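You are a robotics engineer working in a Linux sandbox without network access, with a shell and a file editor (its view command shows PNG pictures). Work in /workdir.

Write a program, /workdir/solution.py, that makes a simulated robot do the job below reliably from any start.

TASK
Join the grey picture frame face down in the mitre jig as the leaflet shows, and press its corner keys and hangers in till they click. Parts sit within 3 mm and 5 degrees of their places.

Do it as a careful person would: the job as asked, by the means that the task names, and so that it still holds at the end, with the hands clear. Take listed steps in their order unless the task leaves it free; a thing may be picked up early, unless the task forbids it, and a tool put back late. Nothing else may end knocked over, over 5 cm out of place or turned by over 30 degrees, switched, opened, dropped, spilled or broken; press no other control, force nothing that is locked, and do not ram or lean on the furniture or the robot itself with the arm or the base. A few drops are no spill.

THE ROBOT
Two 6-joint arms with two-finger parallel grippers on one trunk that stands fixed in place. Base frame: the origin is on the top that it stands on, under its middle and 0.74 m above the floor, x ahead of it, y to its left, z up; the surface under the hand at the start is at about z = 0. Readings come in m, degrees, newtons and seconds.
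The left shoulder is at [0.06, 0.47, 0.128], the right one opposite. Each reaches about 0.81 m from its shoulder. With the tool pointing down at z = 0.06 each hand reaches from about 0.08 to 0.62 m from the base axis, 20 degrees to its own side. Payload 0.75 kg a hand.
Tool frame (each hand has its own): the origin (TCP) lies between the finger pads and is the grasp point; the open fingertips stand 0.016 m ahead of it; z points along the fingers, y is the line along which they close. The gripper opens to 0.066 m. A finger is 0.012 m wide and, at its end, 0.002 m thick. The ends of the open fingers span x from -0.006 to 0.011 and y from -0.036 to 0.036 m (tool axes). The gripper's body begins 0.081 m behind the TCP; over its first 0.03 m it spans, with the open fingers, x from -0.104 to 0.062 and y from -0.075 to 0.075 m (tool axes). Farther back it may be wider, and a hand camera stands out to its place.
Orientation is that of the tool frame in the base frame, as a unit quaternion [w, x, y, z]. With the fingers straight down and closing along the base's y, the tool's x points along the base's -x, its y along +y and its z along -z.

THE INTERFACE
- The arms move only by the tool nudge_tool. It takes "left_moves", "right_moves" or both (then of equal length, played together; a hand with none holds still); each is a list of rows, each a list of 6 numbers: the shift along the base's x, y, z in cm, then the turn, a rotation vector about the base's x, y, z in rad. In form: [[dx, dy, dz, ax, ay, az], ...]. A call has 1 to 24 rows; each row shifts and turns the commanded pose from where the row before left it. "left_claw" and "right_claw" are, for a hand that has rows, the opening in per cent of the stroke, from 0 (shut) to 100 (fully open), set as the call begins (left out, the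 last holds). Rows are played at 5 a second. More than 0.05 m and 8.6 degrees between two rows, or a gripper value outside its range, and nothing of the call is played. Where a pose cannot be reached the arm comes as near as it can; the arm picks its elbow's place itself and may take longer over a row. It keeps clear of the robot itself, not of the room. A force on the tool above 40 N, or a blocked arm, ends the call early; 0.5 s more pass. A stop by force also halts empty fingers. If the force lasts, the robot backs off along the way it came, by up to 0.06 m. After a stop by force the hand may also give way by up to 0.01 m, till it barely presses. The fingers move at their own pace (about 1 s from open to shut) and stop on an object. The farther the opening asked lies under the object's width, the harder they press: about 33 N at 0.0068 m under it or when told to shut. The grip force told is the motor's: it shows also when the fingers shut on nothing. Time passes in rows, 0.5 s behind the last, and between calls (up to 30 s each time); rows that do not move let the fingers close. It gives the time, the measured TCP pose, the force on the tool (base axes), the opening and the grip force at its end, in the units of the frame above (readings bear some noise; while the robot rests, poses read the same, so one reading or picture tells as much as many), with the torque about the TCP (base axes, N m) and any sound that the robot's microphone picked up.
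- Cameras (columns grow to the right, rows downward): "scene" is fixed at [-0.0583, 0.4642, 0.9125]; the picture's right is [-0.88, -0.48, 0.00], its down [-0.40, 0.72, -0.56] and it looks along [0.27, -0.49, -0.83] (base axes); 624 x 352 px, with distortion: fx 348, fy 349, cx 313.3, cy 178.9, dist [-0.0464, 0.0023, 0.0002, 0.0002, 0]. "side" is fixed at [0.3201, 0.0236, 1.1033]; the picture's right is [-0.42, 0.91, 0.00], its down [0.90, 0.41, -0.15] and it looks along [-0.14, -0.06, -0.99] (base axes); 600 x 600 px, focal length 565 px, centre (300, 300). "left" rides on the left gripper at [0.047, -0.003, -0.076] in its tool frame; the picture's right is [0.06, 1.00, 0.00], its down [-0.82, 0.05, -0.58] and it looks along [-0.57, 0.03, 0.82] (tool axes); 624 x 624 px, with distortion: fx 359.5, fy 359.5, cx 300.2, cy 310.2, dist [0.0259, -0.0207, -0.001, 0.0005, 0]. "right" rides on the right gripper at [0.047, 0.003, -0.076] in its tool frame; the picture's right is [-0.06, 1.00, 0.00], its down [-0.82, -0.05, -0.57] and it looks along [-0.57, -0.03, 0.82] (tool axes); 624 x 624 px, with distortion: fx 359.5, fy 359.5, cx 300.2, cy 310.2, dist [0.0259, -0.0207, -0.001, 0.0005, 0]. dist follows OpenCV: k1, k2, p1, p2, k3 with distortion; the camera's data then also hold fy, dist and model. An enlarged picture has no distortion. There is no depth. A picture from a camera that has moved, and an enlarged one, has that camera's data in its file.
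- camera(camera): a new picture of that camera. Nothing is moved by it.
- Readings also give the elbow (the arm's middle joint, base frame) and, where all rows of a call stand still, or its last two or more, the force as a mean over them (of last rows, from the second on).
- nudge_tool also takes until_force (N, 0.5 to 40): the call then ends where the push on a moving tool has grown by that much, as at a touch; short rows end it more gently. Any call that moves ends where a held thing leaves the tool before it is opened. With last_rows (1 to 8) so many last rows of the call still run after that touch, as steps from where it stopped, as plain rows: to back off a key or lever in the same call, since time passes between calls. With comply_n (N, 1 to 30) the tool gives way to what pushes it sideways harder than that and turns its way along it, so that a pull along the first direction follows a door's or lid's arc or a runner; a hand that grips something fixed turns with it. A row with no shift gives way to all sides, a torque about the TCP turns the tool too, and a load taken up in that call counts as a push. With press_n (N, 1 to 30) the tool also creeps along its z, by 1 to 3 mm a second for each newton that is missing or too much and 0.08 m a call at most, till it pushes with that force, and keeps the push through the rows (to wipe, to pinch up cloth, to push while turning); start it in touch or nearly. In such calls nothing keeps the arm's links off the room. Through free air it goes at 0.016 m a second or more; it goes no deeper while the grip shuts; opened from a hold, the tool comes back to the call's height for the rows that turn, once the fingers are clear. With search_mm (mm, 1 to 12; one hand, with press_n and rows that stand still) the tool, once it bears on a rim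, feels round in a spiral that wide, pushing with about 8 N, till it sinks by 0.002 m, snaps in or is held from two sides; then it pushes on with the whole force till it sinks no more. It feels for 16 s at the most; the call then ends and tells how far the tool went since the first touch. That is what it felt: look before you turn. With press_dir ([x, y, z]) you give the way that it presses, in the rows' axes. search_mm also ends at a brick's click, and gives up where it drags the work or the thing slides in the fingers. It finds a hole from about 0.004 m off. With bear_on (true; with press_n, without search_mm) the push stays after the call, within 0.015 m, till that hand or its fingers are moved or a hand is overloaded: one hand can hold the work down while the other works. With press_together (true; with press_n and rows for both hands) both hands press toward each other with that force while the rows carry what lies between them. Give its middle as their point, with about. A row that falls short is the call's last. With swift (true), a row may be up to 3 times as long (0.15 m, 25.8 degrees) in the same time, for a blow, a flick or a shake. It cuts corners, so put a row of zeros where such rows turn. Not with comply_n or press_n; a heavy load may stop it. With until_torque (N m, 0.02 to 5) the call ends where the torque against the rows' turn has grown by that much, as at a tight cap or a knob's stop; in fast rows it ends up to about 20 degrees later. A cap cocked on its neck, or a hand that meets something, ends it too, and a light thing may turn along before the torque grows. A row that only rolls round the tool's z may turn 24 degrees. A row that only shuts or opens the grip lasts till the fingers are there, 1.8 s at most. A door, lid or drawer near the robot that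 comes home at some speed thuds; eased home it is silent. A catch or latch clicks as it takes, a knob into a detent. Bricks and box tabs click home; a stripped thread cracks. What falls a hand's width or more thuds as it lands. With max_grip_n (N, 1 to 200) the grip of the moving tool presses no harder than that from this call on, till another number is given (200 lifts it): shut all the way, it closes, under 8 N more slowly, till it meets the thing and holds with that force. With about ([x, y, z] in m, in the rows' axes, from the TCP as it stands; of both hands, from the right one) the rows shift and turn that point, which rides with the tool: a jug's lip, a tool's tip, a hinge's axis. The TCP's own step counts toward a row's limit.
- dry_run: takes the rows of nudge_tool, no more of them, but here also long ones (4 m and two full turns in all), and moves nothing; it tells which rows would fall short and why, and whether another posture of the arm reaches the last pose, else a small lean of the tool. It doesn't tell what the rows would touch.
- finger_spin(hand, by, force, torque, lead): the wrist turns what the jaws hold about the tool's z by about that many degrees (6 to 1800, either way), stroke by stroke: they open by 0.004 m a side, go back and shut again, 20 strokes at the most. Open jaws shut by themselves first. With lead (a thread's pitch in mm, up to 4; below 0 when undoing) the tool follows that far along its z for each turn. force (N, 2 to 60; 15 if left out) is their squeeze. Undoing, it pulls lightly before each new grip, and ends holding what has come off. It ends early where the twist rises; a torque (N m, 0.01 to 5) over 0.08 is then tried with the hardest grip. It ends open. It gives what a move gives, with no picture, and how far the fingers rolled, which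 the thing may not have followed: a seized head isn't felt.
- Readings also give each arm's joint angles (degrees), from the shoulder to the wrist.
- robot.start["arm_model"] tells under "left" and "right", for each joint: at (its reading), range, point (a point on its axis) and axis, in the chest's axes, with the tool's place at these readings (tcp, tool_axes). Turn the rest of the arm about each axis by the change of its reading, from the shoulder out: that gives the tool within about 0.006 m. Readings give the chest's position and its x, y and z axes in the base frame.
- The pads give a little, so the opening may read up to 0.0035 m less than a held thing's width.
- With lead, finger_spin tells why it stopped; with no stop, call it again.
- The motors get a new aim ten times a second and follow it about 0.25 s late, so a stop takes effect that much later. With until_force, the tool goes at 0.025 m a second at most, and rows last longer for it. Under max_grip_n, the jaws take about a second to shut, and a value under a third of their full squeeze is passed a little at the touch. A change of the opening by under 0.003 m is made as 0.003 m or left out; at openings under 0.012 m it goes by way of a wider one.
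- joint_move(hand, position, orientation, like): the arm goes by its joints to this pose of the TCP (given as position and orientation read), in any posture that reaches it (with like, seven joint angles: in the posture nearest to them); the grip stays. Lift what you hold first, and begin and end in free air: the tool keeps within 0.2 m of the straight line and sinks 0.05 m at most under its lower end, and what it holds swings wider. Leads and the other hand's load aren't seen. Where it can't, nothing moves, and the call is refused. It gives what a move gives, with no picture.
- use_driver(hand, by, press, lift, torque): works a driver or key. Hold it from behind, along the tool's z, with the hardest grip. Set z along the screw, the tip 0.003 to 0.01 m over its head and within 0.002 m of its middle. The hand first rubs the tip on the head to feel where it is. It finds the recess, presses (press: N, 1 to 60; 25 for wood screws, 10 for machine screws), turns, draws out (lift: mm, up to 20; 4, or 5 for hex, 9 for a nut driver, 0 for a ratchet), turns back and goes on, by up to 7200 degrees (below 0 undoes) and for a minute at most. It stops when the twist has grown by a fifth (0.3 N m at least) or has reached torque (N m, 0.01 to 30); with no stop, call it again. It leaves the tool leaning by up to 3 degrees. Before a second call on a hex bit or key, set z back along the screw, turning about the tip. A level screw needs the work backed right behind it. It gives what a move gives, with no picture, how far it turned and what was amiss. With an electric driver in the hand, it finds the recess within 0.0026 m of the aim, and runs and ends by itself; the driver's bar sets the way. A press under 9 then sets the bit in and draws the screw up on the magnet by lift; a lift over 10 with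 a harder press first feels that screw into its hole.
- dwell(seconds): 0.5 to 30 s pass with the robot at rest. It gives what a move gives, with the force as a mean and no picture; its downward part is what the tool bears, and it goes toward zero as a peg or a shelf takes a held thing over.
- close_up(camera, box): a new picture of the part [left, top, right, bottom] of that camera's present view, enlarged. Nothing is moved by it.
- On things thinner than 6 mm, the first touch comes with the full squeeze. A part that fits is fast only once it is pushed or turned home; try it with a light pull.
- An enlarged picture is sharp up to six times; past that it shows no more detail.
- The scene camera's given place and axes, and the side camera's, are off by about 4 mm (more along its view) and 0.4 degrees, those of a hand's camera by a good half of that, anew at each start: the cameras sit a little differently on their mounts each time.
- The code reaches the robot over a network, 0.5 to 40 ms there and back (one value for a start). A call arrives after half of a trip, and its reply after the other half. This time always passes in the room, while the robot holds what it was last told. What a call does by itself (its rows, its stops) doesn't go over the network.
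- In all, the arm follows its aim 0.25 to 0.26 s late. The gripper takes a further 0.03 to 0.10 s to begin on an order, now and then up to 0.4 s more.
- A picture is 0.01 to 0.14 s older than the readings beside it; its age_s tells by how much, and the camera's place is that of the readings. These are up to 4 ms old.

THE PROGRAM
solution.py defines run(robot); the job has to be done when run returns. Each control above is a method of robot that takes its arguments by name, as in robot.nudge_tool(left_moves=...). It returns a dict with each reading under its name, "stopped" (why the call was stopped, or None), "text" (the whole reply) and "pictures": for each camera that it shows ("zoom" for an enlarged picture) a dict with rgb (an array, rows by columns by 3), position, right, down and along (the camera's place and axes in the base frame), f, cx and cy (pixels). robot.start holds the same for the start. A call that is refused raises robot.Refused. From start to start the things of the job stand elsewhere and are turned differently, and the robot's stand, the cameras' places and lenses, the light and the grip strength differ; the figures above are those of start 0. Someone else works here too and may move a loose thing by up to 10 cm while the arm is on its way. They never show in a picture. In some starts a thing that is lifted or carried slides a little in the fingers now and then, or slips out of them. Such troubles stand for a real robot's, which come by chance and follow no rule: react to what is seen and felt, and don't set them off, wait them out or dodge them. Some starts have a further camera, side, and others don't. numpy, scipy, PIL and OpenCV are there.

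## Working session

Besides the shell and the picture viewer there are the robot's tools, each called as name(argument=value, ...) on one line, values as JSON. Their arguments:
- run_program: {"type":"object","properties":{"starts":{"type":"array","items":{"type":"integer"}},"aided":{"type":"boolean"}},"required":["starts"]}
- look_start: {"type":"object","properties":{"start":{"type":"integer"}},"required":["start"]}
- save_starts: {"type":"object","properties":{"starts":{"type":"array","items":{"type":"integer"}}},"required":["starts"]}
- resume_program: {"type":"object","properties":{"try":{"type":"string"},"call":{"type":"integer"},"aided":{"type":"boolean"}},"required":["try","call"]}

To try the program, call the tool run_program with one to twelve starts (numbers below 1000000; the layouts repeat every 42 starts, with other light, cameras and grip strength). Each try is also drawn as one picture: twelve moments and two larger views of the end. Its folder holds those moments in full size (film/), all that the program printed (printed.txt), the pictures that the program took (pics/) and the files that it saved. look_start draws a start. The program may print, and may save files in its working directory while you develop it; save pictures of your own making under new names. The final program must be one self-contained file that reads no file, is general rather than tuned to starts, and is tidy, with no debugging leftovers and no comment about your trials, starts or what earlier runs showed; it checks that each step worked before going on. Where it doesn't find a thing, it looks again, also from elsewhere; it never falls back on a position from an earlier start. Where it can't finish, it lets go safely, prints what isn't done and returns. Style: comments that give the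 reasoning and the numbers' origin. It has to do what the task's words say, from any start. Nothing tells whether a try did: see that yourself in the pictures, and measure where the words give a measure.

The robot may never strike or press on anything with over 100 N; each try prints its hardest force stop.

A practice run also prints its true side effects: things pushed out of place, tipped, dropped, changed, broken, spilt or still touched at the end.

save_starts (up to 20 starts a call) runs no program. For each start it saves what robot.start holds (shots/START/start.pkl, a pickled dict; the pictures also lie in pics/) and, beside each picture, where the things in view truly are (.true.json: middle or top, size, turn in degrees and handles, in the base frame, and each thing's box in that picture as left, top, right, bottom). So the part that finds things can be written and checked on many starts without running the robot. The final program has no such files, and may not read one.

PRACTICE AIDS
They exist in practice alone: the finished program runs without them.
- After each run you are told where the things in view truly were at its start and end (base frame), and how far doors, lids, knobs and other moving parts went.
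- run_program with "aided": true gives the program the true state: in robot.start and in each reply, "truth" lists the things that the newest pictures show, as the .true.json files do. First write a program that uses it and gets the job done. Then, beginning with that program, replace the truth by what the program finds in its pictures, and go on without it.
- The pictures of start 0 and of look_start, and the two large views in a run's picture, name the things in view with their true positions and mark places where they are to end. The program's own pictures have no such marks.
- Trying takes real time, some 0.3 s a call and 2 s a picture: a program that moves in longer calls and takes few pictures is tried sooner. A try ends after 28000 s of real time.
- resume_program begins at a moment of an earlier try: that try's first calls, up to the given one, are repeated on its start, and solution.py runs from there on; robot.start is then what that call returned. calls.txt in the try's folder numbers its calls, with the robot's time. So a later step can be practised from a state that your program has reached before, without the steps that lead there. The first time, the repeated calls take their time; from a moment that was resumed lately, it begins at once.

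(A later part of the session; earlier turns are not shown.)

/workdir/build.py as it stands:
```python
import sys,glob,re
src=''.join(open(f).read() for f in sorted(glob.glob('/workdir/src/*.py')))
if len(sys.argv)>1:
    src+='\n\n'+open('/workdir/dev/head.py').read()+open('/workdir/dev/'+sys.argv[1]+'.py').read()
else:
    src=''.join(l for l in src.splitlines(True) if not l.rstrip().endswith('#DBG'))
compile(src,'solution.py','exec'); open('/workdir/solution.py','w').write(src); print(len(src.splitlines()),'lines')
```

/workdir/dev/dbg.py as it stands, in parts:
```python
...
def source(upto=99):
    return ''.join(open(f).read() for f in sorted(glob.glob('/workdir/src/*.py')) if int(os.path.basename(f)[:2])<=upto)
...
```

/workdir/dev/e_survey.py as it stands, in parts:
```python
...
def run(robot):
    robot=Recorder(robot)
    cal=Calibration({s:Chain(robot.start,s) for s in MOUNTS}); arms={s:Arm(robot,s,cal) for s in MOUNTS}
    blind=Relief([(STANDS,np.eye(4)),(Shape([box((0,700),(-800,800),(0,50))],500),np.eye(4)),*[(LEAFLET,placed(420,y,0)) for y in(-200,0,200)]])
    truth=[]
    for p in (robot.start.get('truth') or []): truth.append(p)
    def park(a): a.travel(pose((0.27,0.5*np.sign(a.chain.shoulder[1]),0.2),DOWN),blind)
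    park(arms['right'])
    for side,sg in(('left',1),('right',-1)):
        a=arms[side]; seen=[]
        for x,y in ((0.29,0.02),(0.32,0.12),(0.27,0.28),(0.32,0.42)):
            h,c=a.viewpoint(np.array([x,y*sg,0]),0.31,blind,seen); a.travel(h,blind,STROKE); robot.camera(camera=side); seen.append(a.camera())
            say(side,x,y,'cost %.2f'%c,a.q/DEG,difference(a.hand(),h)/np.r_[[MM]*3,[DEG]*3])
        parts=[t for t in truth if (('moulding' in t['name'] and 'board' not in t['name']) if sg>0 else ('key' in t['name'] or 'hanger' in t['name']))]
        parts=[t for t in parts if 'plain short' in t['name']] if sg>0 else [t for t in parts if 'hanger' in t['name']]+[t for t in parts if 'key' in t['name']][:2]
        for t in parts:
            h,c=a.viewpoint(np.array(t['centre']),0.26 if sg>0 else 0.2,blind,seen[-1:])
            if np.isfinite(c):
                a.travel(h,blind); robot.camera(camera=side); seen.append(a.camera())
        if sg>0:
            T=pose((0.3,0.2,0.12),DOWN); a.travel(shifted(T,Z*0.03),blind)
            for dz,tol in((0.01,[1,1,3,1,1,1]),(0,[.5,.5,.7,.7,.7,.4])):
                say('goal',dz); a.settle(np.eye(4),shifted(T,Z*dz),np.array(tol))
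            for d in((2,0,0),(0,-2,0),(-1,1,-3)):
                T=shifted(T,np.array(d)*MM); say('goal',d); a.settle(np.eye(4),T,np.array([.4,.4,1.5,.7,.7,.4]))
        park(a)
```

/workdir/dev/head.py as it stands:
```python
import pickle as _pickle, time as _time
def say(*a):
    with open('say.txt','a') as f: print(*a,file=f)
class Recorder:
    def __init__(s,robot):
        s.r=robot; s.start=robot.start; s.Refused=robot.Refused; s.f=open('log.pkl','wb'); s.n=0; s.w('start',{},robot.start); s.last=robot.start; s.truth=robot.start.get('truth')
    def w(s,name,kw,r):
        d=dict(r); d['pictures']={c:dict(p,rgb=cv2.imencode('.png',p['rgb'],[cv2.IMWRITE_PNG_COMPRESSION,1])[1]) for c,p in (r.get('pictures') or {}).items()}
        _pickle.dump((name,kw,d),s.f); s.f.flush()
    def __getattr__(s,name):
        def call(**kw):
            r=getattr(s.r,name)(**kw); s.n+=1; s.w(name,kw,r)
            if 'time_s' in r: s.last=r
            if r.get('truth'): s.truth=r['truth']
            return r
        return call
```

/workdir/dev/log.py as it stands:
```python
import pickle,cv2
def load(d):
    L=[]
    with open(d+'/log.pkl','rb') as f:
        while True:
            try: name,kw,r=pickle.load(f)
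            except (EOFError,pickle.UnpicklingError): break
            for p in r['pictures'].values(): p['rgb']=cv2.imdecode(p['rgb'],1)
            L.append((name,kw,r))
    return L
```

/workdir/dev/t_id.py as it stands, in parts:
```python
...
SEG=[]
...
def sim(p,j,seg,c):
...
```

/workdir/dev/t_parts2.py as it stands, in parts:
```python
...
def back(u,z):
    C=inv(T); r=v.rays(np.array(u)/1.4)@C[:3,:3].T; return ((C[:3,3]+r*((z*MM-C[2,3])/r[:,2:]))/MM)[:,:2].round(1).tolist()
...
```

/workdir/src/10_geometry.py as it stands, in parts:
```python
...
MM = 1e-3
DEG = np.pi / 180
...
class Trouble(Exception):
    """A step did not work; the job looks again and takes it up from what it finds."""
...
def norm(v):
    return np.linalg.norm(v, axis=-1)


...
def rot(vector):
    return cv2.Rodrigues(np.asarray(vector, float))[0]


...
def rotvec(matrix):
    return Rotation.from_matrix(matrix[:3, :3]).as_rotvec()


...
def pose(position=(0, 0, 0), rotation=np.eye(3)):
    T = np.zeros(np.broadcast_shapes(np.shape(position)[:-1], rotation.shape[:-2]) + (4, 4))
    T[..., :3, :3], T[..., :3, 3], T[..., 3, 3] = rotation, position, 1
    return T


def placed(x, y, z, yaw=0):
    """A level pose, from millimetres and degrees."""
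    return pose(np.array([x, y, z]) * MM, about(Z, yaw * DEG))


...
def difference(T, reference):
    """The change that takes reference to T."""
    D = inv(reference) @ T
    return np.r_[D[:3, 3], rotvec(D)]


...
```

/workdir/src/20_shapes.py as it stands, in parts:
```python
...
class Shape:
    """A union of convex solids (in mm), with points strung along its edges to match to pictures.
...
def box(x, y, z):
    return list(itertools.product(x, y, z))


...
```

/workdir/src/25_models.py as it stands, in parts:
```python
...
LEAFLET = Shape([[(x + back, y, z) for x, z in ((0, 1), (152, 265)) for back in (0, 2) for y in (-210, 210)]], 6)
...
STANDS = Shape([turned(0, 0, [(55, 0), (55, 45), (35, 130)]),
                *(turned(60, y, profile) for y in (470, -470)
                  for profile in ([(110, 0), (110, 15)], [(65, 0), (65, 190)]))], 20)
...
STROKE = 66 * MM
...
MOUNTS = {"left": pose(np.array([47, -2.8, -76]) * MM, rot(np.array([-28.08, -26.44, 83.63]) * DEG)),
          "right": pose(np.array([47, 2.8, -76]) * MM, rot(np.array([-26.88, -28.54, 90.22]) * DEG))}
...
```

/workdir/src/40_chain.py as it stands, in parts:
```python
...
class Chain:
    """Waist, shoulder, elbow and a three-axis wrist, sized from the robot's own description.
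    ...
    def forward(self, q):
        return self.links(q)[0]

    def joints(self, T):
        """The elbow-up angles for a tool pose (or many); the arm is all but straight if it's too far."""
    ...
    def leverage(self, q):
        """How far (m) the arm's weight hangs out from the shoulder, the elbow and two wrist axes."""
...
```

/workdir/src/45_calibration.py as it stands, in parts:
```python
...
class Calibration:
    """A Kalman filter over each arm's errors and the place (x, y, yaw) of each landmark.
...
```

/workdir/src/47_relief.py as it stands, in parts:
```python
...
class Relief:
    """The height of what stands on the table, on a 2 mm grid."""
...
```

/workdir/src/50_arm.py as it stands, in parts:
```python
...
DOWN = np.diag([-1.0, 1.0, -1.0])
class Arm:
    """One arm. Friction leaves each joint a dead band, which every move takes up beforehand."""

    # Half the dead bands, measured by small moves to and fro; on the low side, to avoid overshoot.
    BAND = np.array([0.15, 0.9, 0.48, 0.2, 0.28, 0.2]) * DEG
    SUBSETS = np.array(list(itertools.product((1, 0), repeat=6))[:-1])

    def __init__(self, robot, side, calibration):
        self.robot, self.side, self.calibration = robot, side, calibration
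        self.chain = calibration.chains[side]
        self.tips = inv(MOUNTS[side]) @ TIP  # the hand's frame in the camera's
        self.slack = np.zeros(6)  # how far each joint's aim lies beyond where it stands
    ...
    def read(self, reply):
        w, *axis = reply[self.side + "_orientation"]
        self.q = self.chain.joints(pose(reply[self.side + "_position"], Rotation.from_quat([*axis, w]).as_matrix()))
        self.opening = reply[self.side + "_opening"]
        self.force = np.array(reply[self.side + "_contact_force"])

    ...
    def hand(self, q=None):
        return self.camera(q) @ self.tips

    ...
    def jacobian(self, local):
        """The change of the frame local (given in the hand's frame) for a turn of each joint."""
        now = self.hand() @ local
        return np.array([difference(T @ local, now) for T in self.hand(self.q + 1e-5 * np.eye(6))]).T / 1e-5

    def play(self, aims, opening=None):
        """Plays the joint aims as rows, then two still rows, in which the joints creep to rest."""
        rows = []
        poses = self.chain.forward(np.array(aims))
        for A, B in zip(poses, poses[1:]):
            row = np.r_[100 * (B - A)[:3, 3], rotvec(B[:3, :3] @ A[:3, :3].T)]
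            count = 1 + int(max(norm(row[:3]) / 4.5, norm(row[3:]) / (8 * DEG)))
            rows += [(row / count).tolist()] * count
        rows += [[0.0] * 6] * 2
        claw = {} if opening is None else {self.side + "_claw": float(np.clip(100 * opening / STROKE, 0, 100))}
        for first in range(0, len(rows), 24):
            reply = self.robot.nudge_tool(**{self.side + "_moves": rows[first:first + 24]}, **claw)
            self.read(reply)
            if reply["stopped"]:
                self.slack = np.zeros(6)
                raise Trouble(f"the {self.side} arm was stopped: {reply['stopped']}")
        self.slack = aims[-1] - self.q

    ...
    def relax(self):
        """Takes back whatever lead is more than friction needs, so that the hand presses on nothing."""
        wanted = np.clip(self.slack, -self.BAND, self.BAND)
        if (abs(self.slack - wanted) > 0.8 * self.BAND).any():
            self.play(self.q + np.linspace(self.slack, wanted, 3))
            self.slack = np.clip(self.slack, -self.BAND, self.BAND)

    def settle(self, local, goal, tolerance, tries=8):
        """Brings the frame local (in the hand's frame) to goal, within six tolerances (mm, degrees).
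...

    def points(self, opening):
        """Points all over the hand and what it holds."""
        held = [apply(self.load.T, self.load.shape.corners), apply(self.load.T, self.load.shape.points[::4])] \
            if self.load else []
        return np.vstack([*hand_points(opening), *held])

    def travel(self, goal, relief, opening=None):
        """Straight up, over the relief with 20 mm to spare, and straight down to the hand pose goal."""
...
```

```bash
cd /workdir/dev; cat > t_id3.py <<'E'
exec(open('t_id.py').read().split("for j in range(6):")[0])
np.set_printoptions(precision=2)
A=[];Bv=[]
for k,seg in enumerate(SEG):
  if seg[0][2][2]<90: continue
  RES=[];P=[]
  for j in range(6):
    c0=np.mean([x[2][j]-x[0][-1][j] for x in seg])
    r=least_squares(lambda p:sim([np.exp(p[0]),0.1,np.exp(p[1])],j,seg,p[2]),[np.log([.2,1.2,.6,.25,.35,.25][j]),np.log(15),c0],loss='soft_l1',f_scale=.1); RES.append(r.fun); P.append(r.x)
  RES=np.array(RES).T; P=np.array(P)
  for i,x in enumerate(seg[1:]):
    if len(x[0])>1: A.append(np.r_[x[0][-1]-x[0][0],seg[i][0][-1]+P[:,2]-seg[i][2],RES[i-1]]); Bv.append(RES[i])
A=np.array(A);Bv=np.array(Bv); W=np.linalg.lstsq(A,Bv,rcond=None)[0]; print(W.T); print(Bv.std(0),(Bv-A@W).std(0))
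size=norm(A[:,:6])
for lo,hi in((0,.7),(.7,1.2),(1.2,2),(2,9)):
    m=(size>lo)&(size<=hi); print(lo,hi,m.sum(),Bv[m].std(0))
L=[json.loads(l) for l in open(f'/workdir/runs/009_start3/log.jsonl')]; print(L[10]['kw']); print(L[10]['r']['text'][:300])
E
python t_id3.py | sed 's/  */ /g'; tail -c 1500 ../runs/009_start3/printed.txt; sed -n 10,12p ../runs/009_start3/calls.txt
```

```text
[62, 62, 62, 62, 62, 62, 62, 62, 62, 62, 62, 62] [4.7, 1.0, 1.0, 1.5, 2.5, 5.6, 0.9, 0.9, 0.9, 0.9, 1.0, 1.0, 2.5, 0.9, 0.9, 1.0]
[[-0.01 0. -0.01 -0.01 -0. -0. -0. 0.01 0. 0.06 0.01 -0. 0.22 0.08 -0.06 0.11 -0.07 0.05]
 [-0. -0.02 0.01 0. 0. 0.01 -0.01 -0.03 -0. 0.01 0.01 0.01 -0.05 0.04 -0.01 0.04 -0.06 0.03]
 [ 0.02 -0.01 -0.03 -0. -0. -0. 0.04 -0.01 -0.01 0.03 -0.01 -0. 0.07 0.13 0.18 -0.06 0.01 -0.04]
 [-0.04 0.03 0.01 0.01 -0.01 0.01 -0.09 -0. 0.03 -0. -0.07 -0.04 0.1 0.02 0.11 -0.04 0.15 0.03]
 [ 0.02 0.04 0. -0. -0.01 0.01 -0.08 -0.01 -0. 0.03 -0.03 0.01 0.02 -0.19 0.03 -0.04 0.24 0.07]
 [-0.02 -0.02 0.01 -0.01 -0.02 -0.02 0.03 0.04 -0.02 -0.03 -0.03 -0.03 0.11 0.36 0.07 0.11 -0.11 0.01]]
[0.1 0.07 0.1 0.12 0.14 0.2 ] [0.09 0.06 0.1 0.11 0.14 0.19]
0 0.7 16 [0.09 0.02 0.08 0.11 0.16 0.15]
0.7 1.2 62 [0.09 0.04 0.1 0.1 0.13 0.18]
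1.2 2 92 [0.09 0.08 0.1 0.12 0.14 0.18]
2 9 150 [0.1 0.07 0.11 0.13 0.15 0.21]
{'left_moves': [[0.2449129538864614, 0.33331864666428235, -0.04587202660865375, 0.0002533141942575651, -0.002031169440687581, -0.0007008343127976476], [0.24022985411779052, 0.3366777937217458, -0.04578515352089696, 0.00029880191385029016, -0.0020188328676660826, -0.0007072512426209683]], 'right_moves': [[0.03758568635207071, -0.0720535473215822, 0.07872466213408036, -0.0028379945718247776, -0.001584839806291329, 0.0075385924865639135], [0.037445172422689854, -0.07230502330012878, 0.07894093023990689, -0.0028540824052248, -0.001567429796635155, 0.007521452175370233]]}
time_s: 19.9
left_position: [0.3023, 0.3004, 0.1341]
left_orientation: [-0.013, -0.028, 0.999, -0.021]
left_contact_force: [0.6, -0.7, 1.6]
left_ft_torque: [0.11, 0.28, 0.05]
left_opening: 0.0661
left_finger_force: 0.0
left_joint angles: [33.1, -9.0, 0.0, 118.4, 3.0, 70.4, 35.2]
left_elbow: [0.0699,
10 19.9 s nudge_tool
11 20.9 s nudge_tool
12 21.9 s dwell
```

```bash
cd /workdir; cat > dev/e_noise.py <<'E'
np.set_printoptions(precision=2,suppress=True,linewidth=190)
def run(robot):
    robot=Recorder(robot)
    cal=Calibration({s:Chain(robot.start,s) for s in MOUNTS}); arms={s:Arm(robot,s,cal) for s in MOUNTS}
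    blind=Relief([(STANDS,np.eye(4)),(Shape([box((0,700),(-800,800),(0,50))],500),np.eye(4)),*[(LEAFLET,placed(420,y,0)) for y in(-200,0,200)]])
    def park(a): a.travel(pose((0.27,0.5*np.sign(a.chain.shoulder[1]),0.2),DOWN),blind)
    park(arms['left']); a=arms['right']
    a.travel(pose((0.29,-0.05,0.08),DOWN),blind,0.02)
    def n(rows,tag,**kw):
        q=a.q; T=a.hand(); r=robot.nudge_tool(right_moves=rows,**kw); a.read(r)
        say(tag,'dq',(a.q-q)/DEG,'dp',(a.hand()-T)[:3,3]/MM,'z %.1f'%(a.hand()[2,3]/MM),'F',a.force,r['time_s'],r['stopped'] or '',[ (k,r[k]) for k in r if not k.startswith(('left_','right_','chest')) and k not in('text','stopped','time_s','pictures','truth')][1:]); return r
    Z0=[0.]*6
    for k in range(6): n([Z0]*2,'zero')
    for k in range(6): n([[0,0.001*(-1)**k,0,0,0,0]],'tiny')
    for k in range(14): n([[0,0.04,0,0,0,0]],'y.4')
    for k in range(8): n([[0,0.01,0,0,0,0]]*4,'y.1x4')
    for k in range(8): n([[0,0.04,0,0,0,0],Z0,Z0,Z0],'y.4+hold')
    a.slack[:]=0
    a.settle(np.eye(4),pose((0.29,-0.05,0.03),DOWN),np.array([2,2,2,2,2,2.]))
    for k in range(14): n([[0,0,-0.2,0,0,0]]*2+[Z0]*2,'down4')
    for k in range(7): n([[0,0,0.4,0,0,0]]*2+[Z0]*2,'up8')
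    for k in range(2): n([[0,0,-0.6,0,0,0]]*2+[Z0]*2,'down12')
    r=n([Z0]*10,'press10',press_n=10); say(r['text'][-300:])
    r=n([Z0]*10,'press25',press_n=25); say(r['text'][-300:])
    r=n([Z0]*2,'zero');r=n([Z0]*2,'zero')
    for k in range(6): n([[0,0,0.4,0,0,0]]*2+[Z0]*2,'up8')
E
python build.py e_noise
```

```text
814 lines
```

run_program(starts=[0], aided=true)

```text
start 0: the program ran to its end; ended at 97 s after 79 calls; force stops 1, the hardest at 46 N; side effects: none; picture: runs/011_start0/film.png
truly, at the start (base frame, m): plain long moulding middle [0.298, 0.246, 0.016], turned -4.0 degrees; plain short moulding middle [0.306, 0.365, 0.016], turned -4.0 degrees; drilled long moulding middle [0.302, 0.306, 0.016], turned -4.0 degrees; drilled short moulding middle [0.293, 0.186, 0.016], turned -4.0 degrees; corner key middle [0.242, -0.395, 0.015], turned 167.0 degrees; corner key middle [0.445, -0.232, 0.009], turned -101.0 degrees; corner key middle [0.3, -0.234, 0.017], turned 79.0 degrees; corner key middle [0.407, -0.399, 0.012], turned 143.0 degrees; bridge hanger middle [0.109, -0.221, 0.005], turned -110.0 degrees; bridge hanger middle [0.324, -0.394, 0.011], turned 27.0 degrees; mitre jig middle [0.29, -0.03, 0.014], turned -90.0 degrees; lantern plinth middle [0.577, -0.508, 0.012], turned -77.0 degrees; fittings board middle [0.31, -0.31, 0.009], turned -90.0 degrees; joining leaflet middle [0.585, -0.044, 0.133], turned -90.0 degrees; moulding board middle [0.3, 0.276, 0.003], turned -94.0 degrees
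truly, at the end (base frame, m): plain long moulding middle [0.298, 0.246, 0.016], turned -4.0 degrees; plain short moulding middle [0.306, 0.365, 0.016], turned -4.0 degrees; drilled long moulding middle [0.302, 0.306, 0.016], turned -4.0 degrees; drilled short moulding middle [0.293, 0.186, 0.016], turned -4.0 degrees; corner key middle [0.242, -0.395, 0.015], turned 167.0 degrees; corner key middle [0.445, -0.232, 0.009], turned -101.0 degrees; corner key middle [0.3, -0.234, 0.017], turned 79.0 degrees; corner key middle [0.407, -0.399, 0.012], turned 143.0 degrees; bridge hanger middle [0.109, -0.221, 0.005], turned -110.0 degrees; bridge hanger middle [0.324, -0.394, 0.011], turned 27.0 degrees; mitre jig middle [0.29, -0.03, 0.014], turned -90.0 degrees; fittings board middle [0.31, -0.31, 0.009], turned -90.0 degrees; joining leaflet middle [0.585, -0.044, 0.133], turned -90.0 degrees; moulding board middle [0.3, 0.276, 0.003], turned -94.0 degrees
```

```bash
cd /workdir; sed 's/  */ /g' runs/011_start0/say.txt | cut -c1-260
```

```text
zero dq [ 0.01 0.05 -0.12 0. 0.07 0.01] dp [0.1 0.3 0.2] z 73.8 F [ -6.2 -13.5 -0.2] 9.4 []
zero dq [-0. -0. -0. 0.06 -0.1 -0.01] dp [-0. 0.43 -0. ] z 73.8 F [ -5.3 -11.8 0. ] 10.3 []
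zero dq [ 0. 0.04 -0.07 0. 0.03 0. ] dp [ 0.1 0.2 -0. ] z 73.8 F [ -5.1 -12.1 0. ] 11.2 []
zero dq [ 0.01 0.03 -0.07 0. 0.04 0.01] dp [0. 0.2 0.1] z 73.9 F [ -5.1 -10.2 0. ] 12.1 []
zero dq [-0.02 -0.01 0. 0.06 -0.09 -0.03] dp [0.1 0.33 0.1 ] z 74.0 F [-5.2 -8.8 -0.6] 13.1 []
zero dq [ 0. 0.04 -0.07 0. 0.03 0. ] dp [0.1 0.2 0. ] z 74.0 F [-4.3 -7.8 0.2] 14.0 []
tiny dq [ 0.01 0.01 -0.04 0. 0.03 0.01] dp [-0. 0.1 0.1] z 74.1 F [-4.5 -9. 0.3] 14.7 []
tiny dq [ 0.01 0.02 -0.03 0. 0.01 0.01] dp [ 0. 0.1 -0. ] z 74.1 F [-3.7 -7.5 0. ] 15.4 []
tiny dq [ 0.01 0.02 -0.03 0. 0.01 0.01] dp [-0. 0.1 0. ] z 74.1 F [-5.1 -7.2 -0.1] 16.1 []
tiny dq [ 0.02 -0.02 0.02 -0. 0. -0.09] dp [-0.2 -0.01 0.1 ] z 74.2 F [-3.6 -7.8 0.8] 16.9 []
tiny dq [ 0.01 0.02 -0.03 0. 0.01 0.01] dp [-0. 0.1 0. ] z 74.2 F [-3.5 -6.5 1.5] 17.6 []
tiny dq [ 0.05 -0.02 0.03 -0.1 -0.07 0.07] dp [ 0.03 0.1 -0.01] z 74.2 F [-3.3 -5.9 0.7] 18.3 []
y.4 dq [-0.02 -0.07 0.11 0.06 -0.15 -0.04] dp [-0. 0.03 -0. ] z 74.2 F [-3. -7.1 0.8] 19.0 []
y.4 dq [-0.02 0.1 -0.19 0. 0.09 -0.02] dp [0.4 0.4 0.1] z 74.3 F [ -8.1 -14.9 -2.1] 19.8 []
y.4 dq [ 0. 0.04 -0.08 0. 0.05 0. ] dp [0.1 0.2 0.1] z 74.4 F [ -7.3 -14.6 -3. ] 20.5 []
y.4 dq [ 0.03 0.12 -0.4 0. 0.28 0.03] dp [0.2 0.9 1. ] z 75.4 F [ -8.2 -15.6 -3.2] 21.2 []
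y.4 dq [-0.01 0.02 0.12 -0. -0.14 0.11] dp [-0. -0.09 -0.8 ] z 74.6 F [ -7.5 -15.5 -2.1] 21.9 []
y.4 dq [-0.03 0.23 -0.47 0.06 0.15 -0.04] dp [0.8 1.43 0.5 ] z 75.1 F [ -8.5 -15.8 -3.2] 22.6 []
y.4 dq [-0. 0.02 -0.06 0. 0.03 -0.01] dp [0.1 0.1 0.1] z 75.2 F [ -7.7 -15.2 -2.8] 23.4 []
y.4 dq [ 0.01 0. -0.06 0. 0.06 0. ] dp [0. 0.1 0.3] z 75.5 F [ -7.7 -15.6 -3.2] 24.1 []
y.4 dq [ 0. 0.04 -0.09 0. 0.05 0. ] dp [0.1 0.2 0.1] z 75.6 F [ -8. -14.9 -3. ] 24.8 []
y.4 dq [-0. 0.04 -0.01 -0. -0.03 -0. ] dp [ 0.1 0.1 -0.3] z 75.3 F [ -7.7 -14.3 -2.3] 25.5 []
y.4 dq [ 0. -0.01 -0.02 0. 0.03 -0. ] dp [0. 0. 0.2] z 75.5 F [ -7.9 -15.3 -4.1] 26.2 []
y.4 dq [-0.02 0.21 -0.41 0. 0.2 -0.02] dp [0.7 0.9 0.3] z 75.8 F [ -8.3 -16.1 -3.5] 27.0 []
y.4 dq [ 0.01 0.03 -0.07 0. 0.04 0.01] dp [0. 0.2 0.1] z 75.9 F [ -7. -15.2 -3.2] 27.7 []
y.4 dq [ 0.04 0.07 -0.15 0. 0.09 0.04] dp [-0.1 0.5 0.2] z 76.1 F [ -7.2 -15.1 -2.5] 28.4 []
y.1x4 dq [ 0.03 0.04 -0.08 0. 0.05 0.03] dp [-0.1 0.3 0.1] z 76.2 F [ -6.2 -12.2 -2.2] 29.7 []
y.1x4 dq [ 0.05 0.34 -0.32 -0.06 0.07 0.06] dp [ 0.3 0.97 -1.3 ] z 74.9 F [ -5.1 -11.2 -1.3] 31.1 []
y.1x4 dq [ 0.02 0.02 -0.05 0. 0.03 0.02] dp [-0.1 0.2 0.1] z 75.0 F [-4.3 -9.5 -0.8] 32.4 []
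y.1x4 dq [ 0.01 0.04 -0.06 0. 0.02 0.01] dp [-0. 0.2 -0. ] z 75.0 F [-4.6 -7.8 -1.4] 33.7 []
y.1x4 dq [ 0.01 0.01 -0.04 0. 0.03 0.01] dp [0. 0.1 0.1] z 75.1 F [-3.7 -6.9 -1.1] 35.0 []
y.1x4 dq [-0.01 0.04 -0.24 0.06 0.1 -0.03] dp [0.3 0.73 0.9 ] z 76.0 F [ -6.5 -13.9 -1.9] 36.4 []
y.1x4 dq [ 0.03 0.04 -0.07 0. 0.03 0.03] dp [-0.1 0.3 -0. ] z 76.0 F [ -8.1 -16.3 -3.4] 37.7 []
y.1x4 dq [ 0. 0.14 -0.23 0. 0.09 0. ] dp [0.3 0.6 0. ] z 76.0 F [ -8.5 -15.7 -3.8] 39.0 []
y.4+hold dq [ 0.02 0.04 -0.11 0. 0.07 0.02] dp [0. 0.3 0.2] z 76.2 F [ -7.1 -15.1 -1.7] 40.3 []
y.4+hold dq [ 0.01 0.11 -0.18 0. 0.07 0.01] dp [ 0.2 0.5 -0. ] z 76.2 F [ -6.8 -12.7 -1.6] 41.6 []
y.4+hold dq [ 0.02 0.1 -0.18 0. 0.08 0.02] dp [0.1 0.5 0.1] z 76.3 F [ -7.9 -15.1 -3. ] 43.0 []
y.4+hold dq [ 0.02 0.02 -0.06 0. 0.03 0.02] dp [-0.1 0.2 0.1] z 76.4 F [ -5.3 -10.2 -0.9] 44.3 []
y.4+hold dq [ 0.02 0.06 -0.08 0. 0.02 0.02] dp [ 0. 0.3 -0.1] z 76.3 F [ -5.9 -12.5 -0.6] 45.6 []
y.4+hold dq [ 0.14 0.21 -0.19 -0.05 0.09 0.27] dp [-0.7 0.87 -0.8 ] z 75.5 F [ -7.2 -14.8 -2.5] 46.9 []
y.4+hold dq [-0.02 0.12 -0.18 -0. 0.06 -0.13] dp [ 0.4 0.39 -0.1 ] z 75.4 F [ -8.5 -15.2 -2.5] 48.2 []
y.4+hold dq [-0.01 -0.04 0.05 0.06 -0.11 -0.02] dp [-0. 0.23 0.1 ] z 75.5 F [-4.6 -8.3 -0.7] 49.6 []
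 settle 0 [ 1.31 -10.75 45.6 -0.69 0.46 0.11] [0. 0. 0. 0. 0. 0.]
 settle 1 [-3.93 0.61 2. -0.34 0.23 0. ] [-0.67 -0.04 0.75 0.56 -0.41 -0.75]
 settle 2 [-0.21 1.61 -1.61 0.34 0.34 0. ] [-0.66 -0.02 0.37 0.7 -0.19 -0.81]
down4 dq [-0.04 0.05 0.31 0.01 -0.61 -0.04] dp [ 0.43 0.26 -1.91] z 26.5 F [1.2 4. 4.6] 53.5 []
down4 dq [-0. 0.12 0.61 -0. -0.73 0. ] dp [-0.5 -0.9 -3.9] z 22.6 F [1.2 3.8 4.5] 54.9 []
down4 dq [-0.06 0.47 0.07 -0.06 -0.45 -0.03] dp [ 0.8 -0.03 -4.3 ] z 18.3 F [0.2 1.9 4.5] 56.2 []
down4 dq [-0.01 0.55 0.02 -0. -0.58 -0. ] dp [ 0.5 0.8 -4.7] z 13.6 F [0.7 1.7 6.9] 57.5 []
down4 dq [-0.01 -0.03 0.05 0.06 -0.12 -0.04] dp [-0. 0.23 0. ] z 13.6 F [ 0. 1.2 12.7] 58.8 []
down4 dq [-0.05 -0.1 0.18 0.12 -0.28 -0.1 ] dp [0.1 0.16 0. ] z 13.6 F [ 1.9 4.1 18.2] 60.1 []
down4 dq [ 0. -0.15 0.24 0.01 -0.35 -0. ] dp [0.03 0.16 0.1 ] z 13.7 F [-0.1 0.4 23.4] 61.5 []
down4 dq [ 0.01 -0.07 0.13 -0.05 -0.21 0.04] dp [ 0.13 0.13 -0.01] z 13.7 F [-1.2 -1.5 25.5] 62.8 []
down4 dq [ 0.03 -0.06 0.11 -0.05 -0.21 0.05] dp [ 0.03 0.23 -0. ] z 13.7 F [-2. -3.9 31.6] 64.1 []
down4 dq [-0.12 -0.13 0.22 0.3 -0.33 -0.25] dp [0.07 0.2 0.11] z 13.8 F [-3.9 -5.2 36.8] 65.4 []
down4 dq [-0. -0.23 0.38 0.02 -0.41 -0.13] dp [-0.17 -0.24 0.1 ] z 13.9 F [-3.4 -6.3 -0.9] 66.6 stopped in row 4 (right hand): the force on the tool passed its limit at 46 N (the readings are from after the stop); the commanded pose is now the measured one [('
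down4 dq [ 0.06 0.03 -0.07 -0.1 -0.28 0.22] dp [0.56 1.27 0.09] z 14.0 F [3. 3.1 6.7] 67.9 [('stops so far', '1, the hardest at 46 N')]
down4 dq [-0.01 -0.05 0.1 0.01 -0.3 -0.01] dp [ 0.33 0.56 -0. ] z 14.0 F [1.9 4.1 9.6] 69.2 [('stops so far', '1, the hardest at 46 N')]
down4 dq [-0.01 -0.03 0.06 0.08 -0.39 -0.05] dp [ 0.43 1.1 -0. ] z 14.0 F [ 2.5 4.3 15.1] 70.5 [('stops so far', '1, the hardest at 46 N')]
up8 dq [-0.01 -0.06 0.09 0. -0.03 -0.12] dp [-0.1 -0.31 0.1 ] z 14.1 F [0.5 1.3 3.7] 71.8 [('stops so far', '1, the hardest at 46 N')]
up8 dq [ 0.01 -0. -0.07 -0.12 1.2 0.07] dp [-1.73 -3.69 0.21] z 14.3 F [-3.2 -5.5 -3.2] 73.2 [('stops so far', '1, the hardest at 46 N')]
up8 dq [ 0.05 -0.03 -0.6 0.02 1.29 0.04] dp [-1. -0.86 3.01] z 17.3 F [-3.7 -5.7 -5.5] 74.5 [('stops so far', '1, the hardest at 46 N')]
up8 dq [-0. 0.05 -0.81 -0.03 1.27 0.01] dp [ 0.04 -0.13 3.41] z 20.7 F [-1.2 -2.5 -6.9] 75.8 [('stops so far', '1, the hardest at 46 N')]
up8 dq [-0.03 -0.53 -0.75 0.05 1.43 -0.05] dp [ 0.07 -0.13 8.01] z 28.7 F [-0.7 -1.3 -8.2] 77.1 [('stops so far', '1, the hardest at 46 N')]
up8 dq [ 0.03 -0.62 -0.47 -0. 1.09 0.03] dp [-0.4 -0.2 7.4] z 36.1 F [-1.1 -1.5 -7.7] 78.5 [('stops so far', '1, the hardest at 46 N')]
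up8 dq [-0.02 -0.49 -1. -0. 1.5 -0.01] dp [0.5 0.6 9. ] z 45.1 F [-1.7 -0.5 -7.2] 79.8 [('stops so far', '1, the hardest at 46 N')]
down12 dq [ 0. -0.08 0.54 0.01 -1.64 -0. ] dp [ 1.56 2.89 -1.92] z 43.2 F [ 7. 11.5 1. ] 81.1 [('stops so far', '1, the hardest at 46 N')]
down12 dq [-0.01 -0.03 1.14 -0.01 -2.03 -0.01] dp [ 0.73 1.02 -5.21] z 38.0 F [2.6 6.6 2.9] 82.4 [('stops so far', '1, the hardest at 46 N')]
press10 dq [-0.03 1.89 1.78 -0.07 -4.49 0.11] dp [ 1.93 2.5 -24.01] z 13.9 F [ 0.3 1.2 16.7] 85.0 [('stops so far', '1, the hardest at 46 N')]
_joint angles: [60.7, 30.1, 0.0, 85.2, 0.1, 61.4, 60.6]
right_elbow: [0.159, -0.2939, 0.358]
right joints allow a turn about the tool's z of: [110.0, -230.0]
chest position: [0.0, 0.0, 0.1281]
chest axes: [[1.0, 0.0, 0.0001], [0.0, 1.0, 0.0], [-0.0001, 0.0, 1.0]]
stops so far: 1, the hardest at 46 N
press25 dq [-0.02 -0.08 0.15 0.01 -1.26 -0.02] dp [2.06 3.39 0.19] z 14.1 F [-1.5 -2.8 30.5] 87.5 [('stops so far', '1, the hardest at 46 N')]
angles: [60.7, 30.0, 0.0, 85.4, 0.1, 60.1, 60.6]
right_elbow: [0.159, -0.2939, 0.358]
right joints allow a turn about the tool's z of: [110.0, -230.0]
chest position: [0.0, 0.0, 0.1281]
chest axes: [[1.0, 0.0, 0.0003], [0.0, 1.0, -0.0001], [-0.0003, 0.0001, 1.0]]
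stops so far: 1, the hardest at 46 N
zero dq [0. 0. 0. 0. 0. 0.] dp [0. 0. 0.] z 14.1 F [-1.4 -3.5 30.7] 88.4 [('stops so far', '1, the hardest at 46 N')]
zero dq [0. 0. 0. 0. 0. 0.] dp [0. 0. 0.] z 14.1 F [-1.7 -3.9 29.8] 89.3 [('stops so far', '1, the hardest at 46 N')]
up8 dq [ 0.01 0. -0.01 -0.06 0.11 -0.07] dp [-0.1 -0.34 -0. ] z 14.1 F [-3.8 -8.2 17.8] 90.6 [('stops so far', '1, the hardest at 46 N')]
up8 dq [-0.02 0.19 -0.35 -0.03 0.68 0.11] dp [-0.16 -0.82 0. ] z 14.1 F [-5.9 -8.4 5.3] 92.0 [('stops so far', '1, the hardest at 46 N')]
up8 dq [ 0.05 0.01 -0.08 -0.07 1.35 -0.03] dp [-2.46 -3.93 0.01] z 14.1 F [ -6.7 -12.1 -0.1] 93.3 [('stops so far', '1, the hardest at 46 N')]
up8 dq [-0.02 -0. -0.14 0.01 1.07 -0.02] dp [-1.43 -2.82 0.61] z 14.8 F [-4.9 -9.1 -2.7] 94.6 [('stops so far', '1, the hardest at 46 N')]
up8 dq [-0. -0.08 -0.7 0.15 1.24 -0.07] dp [-0.6 -0.1 3.91] z 18.7 F [-3.6 -6.1 -4.7] 95.9 [('stops so far', '1, the hardest at 46 N')]
up8 dq [ 0.01 0.1 -0.82 -0.09 1.34 0.04] dp [ 0.04 -0.46 3.11] z 21.8 F [-1.7 -2.4 -6.4] 97.2 [('stops so far', '1, the hardest at 46 N')]
```

```bash
cd /workdir/dev; cat > t_id4.py <<'E'
from dbg import *
import log
exec(source(45)); np.set_printoptions(precision=2,suppress=True,linewidth=190,floatmode='fixed',sign=' ')
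def tool(r,h):
    q=r[h+'_orientation']; return pose(r[h+'_position'],Rotation.from_quat([*q[1:],q[0]]).as_matrix())
L=log.load('/workdir/runs/011_start0'); h='right'; ch=Chain(L[0][2],h); C=tool(L[0][2],h); q0=None
for n,(name,kw,r) in enumerate(L[1:],1):
    for x in kw.get(h+'_moves',[]): C=pose(C[:3,3]+np.array(x[:3])/100,rot(x[3:])@C[:3,:3])
    if n<8 or n>63: continue
    T=tool(r,h); q=ch.joints(T); J=np.array([np.r_[(U-T*0-ch.forward(q))[:3,3],rotvec(U[:3,:3]@ch.forward(q)[:3,:3].T)] for U in ch.forward(q+1e-5*np.eye(6))]).T/1e-5
    F=r.get(h+'_mean force',r[h+'_contact_force']); tau=-J.T@np.r_[r[h+'_contact_force'],r[h+'_ft_torque']]
    qq=np.delete(r[h+'_joint angles'],2); a=ch.joints(C)/DEG
    if q0 is None: q0=qq
    print(n,'cmd',a-q0,'q',(qq-q0+q/DEG-q0)/2,'tau',tau)
E
python t_id4.py
```

```text
8 cmd [-0.37  0.50 -0.95  0.60 -0.01 -0.32] q [-0.02  0.03 -0.03  0.02  0.01  0.02] tau [-0.03 -0.44 -2.60 -0.01 -1.97  0.03]
9 cmd [-0.37  0.50 -0.95  0.60 -0.01 -0.32] q [-0.02  0.04 -0.05  0.02  0.03  0.02] tau [ 0.19 -0.45 -2.91  0.06 -2.22  0.00]
10 cmd [-0.37  0.50 -0.95  0.60 -0.01 -0.32] q [-0.02  0.05 -0.06  0.02  0.03  0.02] tau [ 0.14 -0.47 -2.47  0.04 -1.82  0.04]
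11 cmd [-0.37  0.50 -0.95  0.60 -0.01 -0.32] q [-0.01  0.06 -0.07  0.02  0.04  0.02] tau [-0.46 -0.59 -2.66 -0.21 -1.95 -0.02]
12 cmd [-0.37  0.50 -0.95  0.60 -0.01 -0.32] q [-0.00  0.04 -0.11  0.02  0.04 -0.02] tau [ 0.29 -0.11 -2.31  0.08 -1.88  0.00]
13 cmd [-0.37  0.50 -0.95  0.60 -0.01 -0.32] q [-0.00  0.10 -0.13  0.02  0.05 -0.02] tau [-0.01  0.25 -1.80  0.02 -1.67  0.04]
14 cmd [-0.37  0.50 -0.95  0.60 -0.01 -0.32] q [ 0.02  0.09 -0.11 -0.03  0.01  0.02] tau [-0.07 -0.06 -1.81 -0.01 -1.49  0.05]
15 cmd [-0.35  0.57 -1.07  0.60  0.04 -0.30] q [ 0.01  0.06 -0.05 -0.01 -0.06 -0.00] tau [ 0.34 -0.05 -2.04  0.16 -1.68  0.04]
16 cmd [-0.32  0.64 -1.19  0.60  0.09 -0.27] q [ 0.00  0.11 -0.20 -0.01 -0.02 -0.01] tau [ 0.00 -1.36 -5.01 -0.01 -3.10  0.04]
17 cmd [-0.30  0.71 -1.30  0.60  0.13 -0.25] q [ 0.00  0.13 -0.29 -0.01  0.01 -0.01] tau [ 0.30 -1.78 -5.10  0.11 -2.98  0.01]
18 cmd [-0.28  0.78 -1.42  0.60  0.18 -0.23] q [ 0.02  0.24 -0.64 -0.01  0.30  0.00] tau [ 0.11 -1.86 -5.45 -0.00 -3.19  0.05]
19 cmd [-0.26  0.85 -1.54  0.60  0.23 -0.21] q [ 0.01  0.30 -0.63 -0.01  0.23  0.06] tau [ 0.41 -1.44 -5.13  0.13 -3.21  0.02]
20 cmd [-0.23  0.92 -1.65  0.60  0.27 -0.18] q [ 0.00  0.51 -1.02  0.02  0.30  0.04] tau [ 0.03 -1.86 -5.50 -0.01 -3.23  0.05]
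21 cmd [-0.21  0.99 -1.77  0.60  0.32 -0.16] q [-0.00  0.53 -1.10  0.02  0.37  0.03] tau [ 0.25 -1.68 -5.18  0.08 -3.10  0.03]
22 cmd [-0.19  1.06 -1.89  0.60  0.37 -0.14] q [ 0.00  0.53 -1.18  0.02  0.40  0.04] tau [ 0.35 -1.82 -5.32  0.11 -3.11  0.02]
23 cmd [-0.17  1.13 -2.01  0.60  0.42 -0.12] q [ 0.00  0.60 -1.22  0.02  0.42  0.04] tau [ 0.08 -1.76 -5.19 -0.02 -3.07 -0.00]
24 cmd [-0.14  1.20 -2.13  0.60  0.46 -0.09] q [-0.00  0.62 -1.28  0.02  0.45  0.03] tau [ 0.11 -1.49 -4.89 -0.01 -3.02 -0.04]
25 cmd [-0.12  1.27 -2.25  0.60  0.51 -0.07] q [-0.00  0.61 -1.29  0.02  0.47  0.03] tau [ 0.23 -2.28 -5.56  0.04 -3.10 -0.01]
26 cmd [-0.10  1.35 -2.36  0.60  0.56 -0.05] q [-0.01  0.82 -1.70  0.02  0.67  0.02] tau [ 0.17 -2.02 -5.62  0.09 -3.28  0.07]
27 cmd [-0.08  1.42 -2.48  0.60  0.61 -0.03] q [-0.01  0.83 -1.73  0.02  0.69  0.03] tau [ 0.51 -1.82 -5.14  0.17 -3.00  0.07]
28 cmd [-0.05  1.49 -2.60  0.60  0.66 -0.01] q [ 0.01  0.97 -1.96  0.02  0.78  0.09] tau [ 0.45 -1.51 -4.96  0.17 -3.03  0.01]
29 cmd [-0.03  1.56 -2.72  0.60  0.70  0.02] q [ 0.08  0.99 -2.05  0.02  0.81  0.11] tau [ 0.21 -1.35 -4.14  0.07 -2.52 -0.00]
30 cmd [-0.01  1.63 -2.84  0.60  0.75  0.04] q [ 0.10  1.31 -2.31 -0.00  0.94  0.19] tau [ 0.36 -0.88 -3.51  0.15 -2.24  0.08]
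31 cmd [ 0.01  1.70 -2.96  0.60  0.80  0.06] q [ 0.11  1.32 -2.39 -0.00  0.96  0.20] tau [ 0.36 -0.76 -3.04  0.14 -2.06  0.02]
32 cmd [ 0.04  1.77 -3.08  0.60  0.85  0.08] q [ 0.12  1.34 -2.41 -0.00  0.97  0.20] tau [-0.13 -0.82 -2.66 -0.11 -1.60 -0.01]
33 cmd [ 0.06  1.85 -3.20  0.60  0.90  0.11] q [ 0.12  1.39 -2.49 -0.00  0.99  0.21] tau [-0.01 -0.62 -2.24  0.01 -1.36  0.04]
34 cmd [ 0.08  1.92 -3.32  0.60  0.95  0.13] q [ 0.11  1.41 -2.71  0.02  1.09  0.19] tau [ 0.43 -1.23 -4.45  0.14 -2.81  0.04]
35 cmd [ 0.10  1.99 -3.45  0.60  1.00  0.15] q [ 0.18  1.48 -2.79  0.02  1.15  0.21] tau [ 0.31 -1.96 -5.55  0.09 -3.28  0.03]
36 cmd [ 0.13  2.06 -3.57  0.60  1.05  0.17] q [ 0.18  1.60 -3.06  0.03  1.25  0.26] tau [-0.01 -2.16 -5.58 -0.03 -3.22  0.04]
37 cmd [ 0.15  2.13 -3.69  0.60  1.10  0.19] q [ 0.19  1.62 -3.16  0.03  1.28  0.26] tau [ 0.47 -1.11 -4.67  0.18 -3.01  0.02]
38 cmd [ 0.17  2.21 -3.81  0.60  1.15  0.22] q [ 0.19  1.73 -3.26  0.03  1.32  0.27] tau [ 0.04 -1.16 -4.20 -0.03 -2.73  0.02]
39 cmd [ 0.19  2.28 -3.93  0.60  1.20  0.24] q [ 0.20  1.88 -3.50  0.03  1.46  0.27] tau [ 0.10 -1.77 -5.14  0.01 -3.10  0.04]
40 cmd [ 0.21  2.35 -4.05  0.60  1.24  0.26] q [ 0.21  1.89 -3.57  0.03  1.48  0.29] tau [ 0.10 -0.74 -3.24  0.04 -2.19  0.01]
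41 cmd [ 0.24  2.42 -4.18  0.60  1.29  0.28] q [ 0.27  1.92 -3.61  0.03  1.49  0.29] tau [ 0.36 -0.71 -3.80  0.12 -2.68  0.03]
42 cmd [ 0.26  2.50 -4.30  0.60  1.35  0.30] q [ 0.39  2.12 -3.76 -0.00  1.53  0.53] tau [ 0.29 -1.59 -4.91  0.11 -3.05  0.06]
43 cmd [ 0.28  2.57 -4.42  0.60  1.40  0.32] q [ 0.38  2.23 -3.95 -0.00  1.61  0.46] tau [-0.16 -1.55 -5.08 -0.06 -3.16  0.05]
44 cmd [ 0.30  2.64 -4.55  0.60  1.45  0.35] q [ 0.37  2.21 -3.97  0.03  1.56  0.45] tau [-0.09 -0.50 -2.55 -0.02 -1.70  0.05]
45 cmd [-0.69  2.62  4.90  1.55 -7.86 -0.72] q [ 0.01  2.23  4.75  0.45 -7.38  0.13] tau [ 0.01  2.30  2.39  0.12  0.62  0.04]
46 cmd [-1.23  2.62  5.29  1.95 -9.05 -1.44] q [-0.52  2.22  5.44  0.68 -8.74 -0.54] tau [-0.30  2.10  2.40 -0.02  0.67  0.02]
47 cmd [-1.23  2.93  5.59  1.95 -9.65 -1.46] q [-0.58  2.24  5.79  0.68 -9.40 -0.56] tau [-0.45  2.22  2.25 -0.09  0.50  0.02]
48 cmd [ -1.23   3.24   5.87   1.96 -10.25  -1.47] q [ -0.58   2.40   6.40   0.68 -10.11  -0.56] tau [-0.38  2.21  2.21 -0.07  0.50  0.00]
49 cmd [ -1.23   3.57   6.14   1.96 -10.85  -1.48] q [ -0.61   2.89   6.43   0.65 -10.54  -0.62] tau [-0.32  2.02  1.51 -0.07  0.06 -0.04]
50 cmd [ -1.23   3.90   6.40   1.97 -11.44  -1.50] q [ -0.67   3.42   6.55   0.65 -11.17  -0.62] tau [-0.11  3.09  2.09  0.07 -0.02  0.01]
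51 cmd [ -1.23   4.23   6.65   1.97 -12.03  -1.51] q [ -0.67   3.40   6.57   0.73 -11.29  -0.64] tau [-0.27  5.61  3.25 -0.05 -0.34 -0.01]
52 cmd [ -1.23   4.58   6.89   1.98 -12.61  -1.52] q [ -0.70   3.30   6.71   0.80 -11.52  -0.70] tau [-0.21  8.44  5.75 -0.04  0.22  0.05]
53 cmd [ -1.23   4.93   7.12   1.99 -13.19  -1.54] q [ -0.70   3.13   6.98   0.80 -11.90  -0.70] tau [-0.15 10.41  5.71 -0.06 -0.69  0.01]
54 cmd [ -1.23   5.29   7.34   1.99 -13.77  -1.55] q [ -0.69   3.09   7.10   0.78 -12.10  -0.68] tau [-0.18 11.13  5.51 -0.06 -1.18  0.03]
55 cmd [ -1.23   5.65   7.55   2.00 -14.34  -1.56] q [ -0.68   3.01   7.20   0.75 -12.31  -0.65] tau [ 0.05 13.63  6.21  0.05 -1.82  0.02]
56 cmd [ -1.23   6.02   7.74   2.01 -14.91  -1.58] q [ -0.78   2.84   7.46   1.00 -12.67  -0.88] tau [-0.45 15.80  6.86 -0.11 -2.31  0.03]
57 cmd [ -1.23   6.40   7.93   2.01 -15.47  -1.59] q [ -0.79   2.68   7.80   1.01 -12.98  -0.99] tau [ 0.03 -0.79 -2.26  0.03 -1.10  0.02]
58 cmd [ -1.23   6.78   8.11   2.02 -16.03  -1.60] q [ -0.71   2.69   7.77   1.01 -13.31  -0.83] tau [ 0.54  3.19  2.80  0.09  0.45 -0.02]
59 cmd [ -1.23   7.17   8.27   2.03 -16.58  -1.62] q [ -0.71   2.62   7.82   0.97 -13.62  -0.84] tau [-0.14  4.47  3.57 -0.15  0.39 -0.02]
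60 cmd [ -1.23   7.57   8.43   2.03 -17.13  -1.63] q [ -0.72   2.61   7.90   1.01 -14.01  -0.86] tau [ 0.04  7.10  5.20 -0.07  0.47 -0.01]
61 cmd [ -1.23   6.78   8.11   2.02 -16.03  -1.60] q [ -0.72   2.58   7.94   1.01 -13.97  -0.93] tau [-0.08  2.14  1.71 -0.12  0.53 -0.01]
62 cmd [ -1.23   6.02   7.74   2.01 -14.91  -1.58] q [ -0.71   2.57   7.90   0.95 -12.77  -0.89] tau [-0.03 -1.82 -2.64 -0.06 -0.96 -0.02]
63 cmd [ -1.23   5.29   7.34   1.99 -13.77  -1.55] q [ -0.69   2.56   7.25   0.96 -11.48  -0.87] tau [-0.22 -2.92 -3.37 -0.12 -1.02 -0.00]
```

```bash
cd /workdir; python - <<'E'
s=open('src/50_arm.py').read()
a=s.index("    # Half the dead bands"); b=s.index("    SUBSETS")
s=s[:a]+s[b:]
a=s.index("    def play("); b=s.index("    def points(")
s=s[:a]+'''    def band(self):
        """Half of each joint's dead band, measured by small moves; the shoulder's grows with its load."""
        return np.array([0.16, 0.55 + 1.3 * self.chain.leverage(self.q)[0], 0.47, 0.19, 0.27, 0.23]) * DEG

    def play(self, aims, opening=None):
        """Plays the joint aims as rows, then two still rows, in which the joints creep to rest."""
        rows = []
        poses = self.chain.forward(np.array(aims))
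        for A, B in zip(poses, poses[1:]):
            row = np.r_[100 * (B - A)[:3, 3], rotvec(B[:3, :3] @ A[:3, :3].T)]
            count = 1 + int(max(norm(row[:3]) / 4.5, norm(row[3:]) / (8 * DEG)))
            rows += [(row / count).tolist()] * count
        rows += [[0.0] * 6] * 2
        claw = {} if opening is None else {self.side + "_claw": float(np.clip(100 * opening / STROKE, 0, 100))}
        for first in range(0, len(rows), 24):
            reply = self.robot.nudge_tool(**{self.side + "_moves": rows[first:first + 24]}, **claw)
            self.read(reply)
            if reply["stopped"]:
                self.slack = np.zeros(6)
                raise Trouble(f"the {self.side} arm was stopped: {reply['stopped']}")

    def drive(self, path, opening=None):
        """Takes the joints along a path, giving each the lead that it needs to start moving.

        Gives how far each joint's aim has ended up beyond its dead band."""
        q, slack, band = self.q, self.slack, self.band()
        aims = [q + slack]
        for goal in path:
            q, slack = goal, np.where(abs(goal - q) > 0.01 * DEG, np.sign(goal - q) * band, slack)
            aims.append(q + slack)
        self.play(aims, opening)
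        # Gravity shifts the bands as the posture changes, so a joint that has come a long way is
        # taken to be at its band's edge wherever it stands.
        lead = np.where(abs(self.q - aims[0]) > 3 * DEG, slack, aims[-1] - self.q)
        self.slack = np.clip(lead, -band, band)
        return aims[-1] - self.q - self.slack

    def grip(self, opening):
        self.play([self.q], opening)
        for _ in range(4):
            before = self.opening
            self.play([self.q])
            if abs(self.opening - before) < 0.2 * MM:
                break

    def settle(self, local, goal, tolerance, tries=8):
        """Brings the frame local (in the hand's frame) to goal, within six tolerances (mm, degrees).

        Each move lands some 0.5 mm off by chance, and more where a joint turns back, so each step
        uses those joints which promise the least error. If the aim runs 12 mm (15 N) ahead of the
        hand, something is in the way and the push is taken back. Gives the error that is left."""
        scale, pushed = np.r_[[MM] * 3, [DEG] * 3], np.zeros(6)
        for attempt in range(tries + 1):
            error = difference(goal, self.hand() @ local) / scale
            J = self.jacobian(local) / scale[:, None]
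            say('      settle', attempt, error, self.slack / DEG, '%.1f' % norm(J[:3] @ pushed), self.force)  #DBG
            if norm(J[:3] @ pushed) > 12:
                self.play(self.q - np.outer([0, 0.5, 1], pushed))
                break
            if (abs(error) < tolerance).all() or attempt == tries:
                break
            J, wanted, band = J / np.c_[tolerance], error / tolerance, self.band()
            steps = np.linalg.pinv(J * self.SUBSETS[:, None]) @ wanted * self.SUBSETS
            unsure = np.where(np.sign(steps) * self.slack > 0.5 * band, 0.05, 0.2) * band * self.SUBSETS
            step = steps[np.argmin(norm(steps @ J.T - wanted) ** 2 + norm(unsure * norm(J.T)) ** 2)]
            pushed += self.drive(self.q + np.outer([0.5, 1], step))
        return error

'''+s[b:]
s=s.replace("        self.slack = np.clip(self.slack, -self.BAND, self.BAND)\n","")
open('src/50_arm.py','w').write(s)
s=open('dev/e_survey.py').read()
s=s.replace("((0.29,0.02),(0.32,0.12),(0.27,0.28),(0.32,0.42))","((0.29,0.0),(0.36,0.17),(0.22,0.25),(0.33,0.38))").replace("0.31,blind","0.34,blind")
s=s.replace("[.5,.5,.7,.7,.7,.4]","[.6,.6,1,.7,.7,.5]").replace("[.4,.4,1.5,.7,.7,.4]","[.6,.6,1.5,.7,.7,.5]")
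open('dev/e_survey.py','w').write(s)
E
python build.py e_survey
```

```text
816 lines
```

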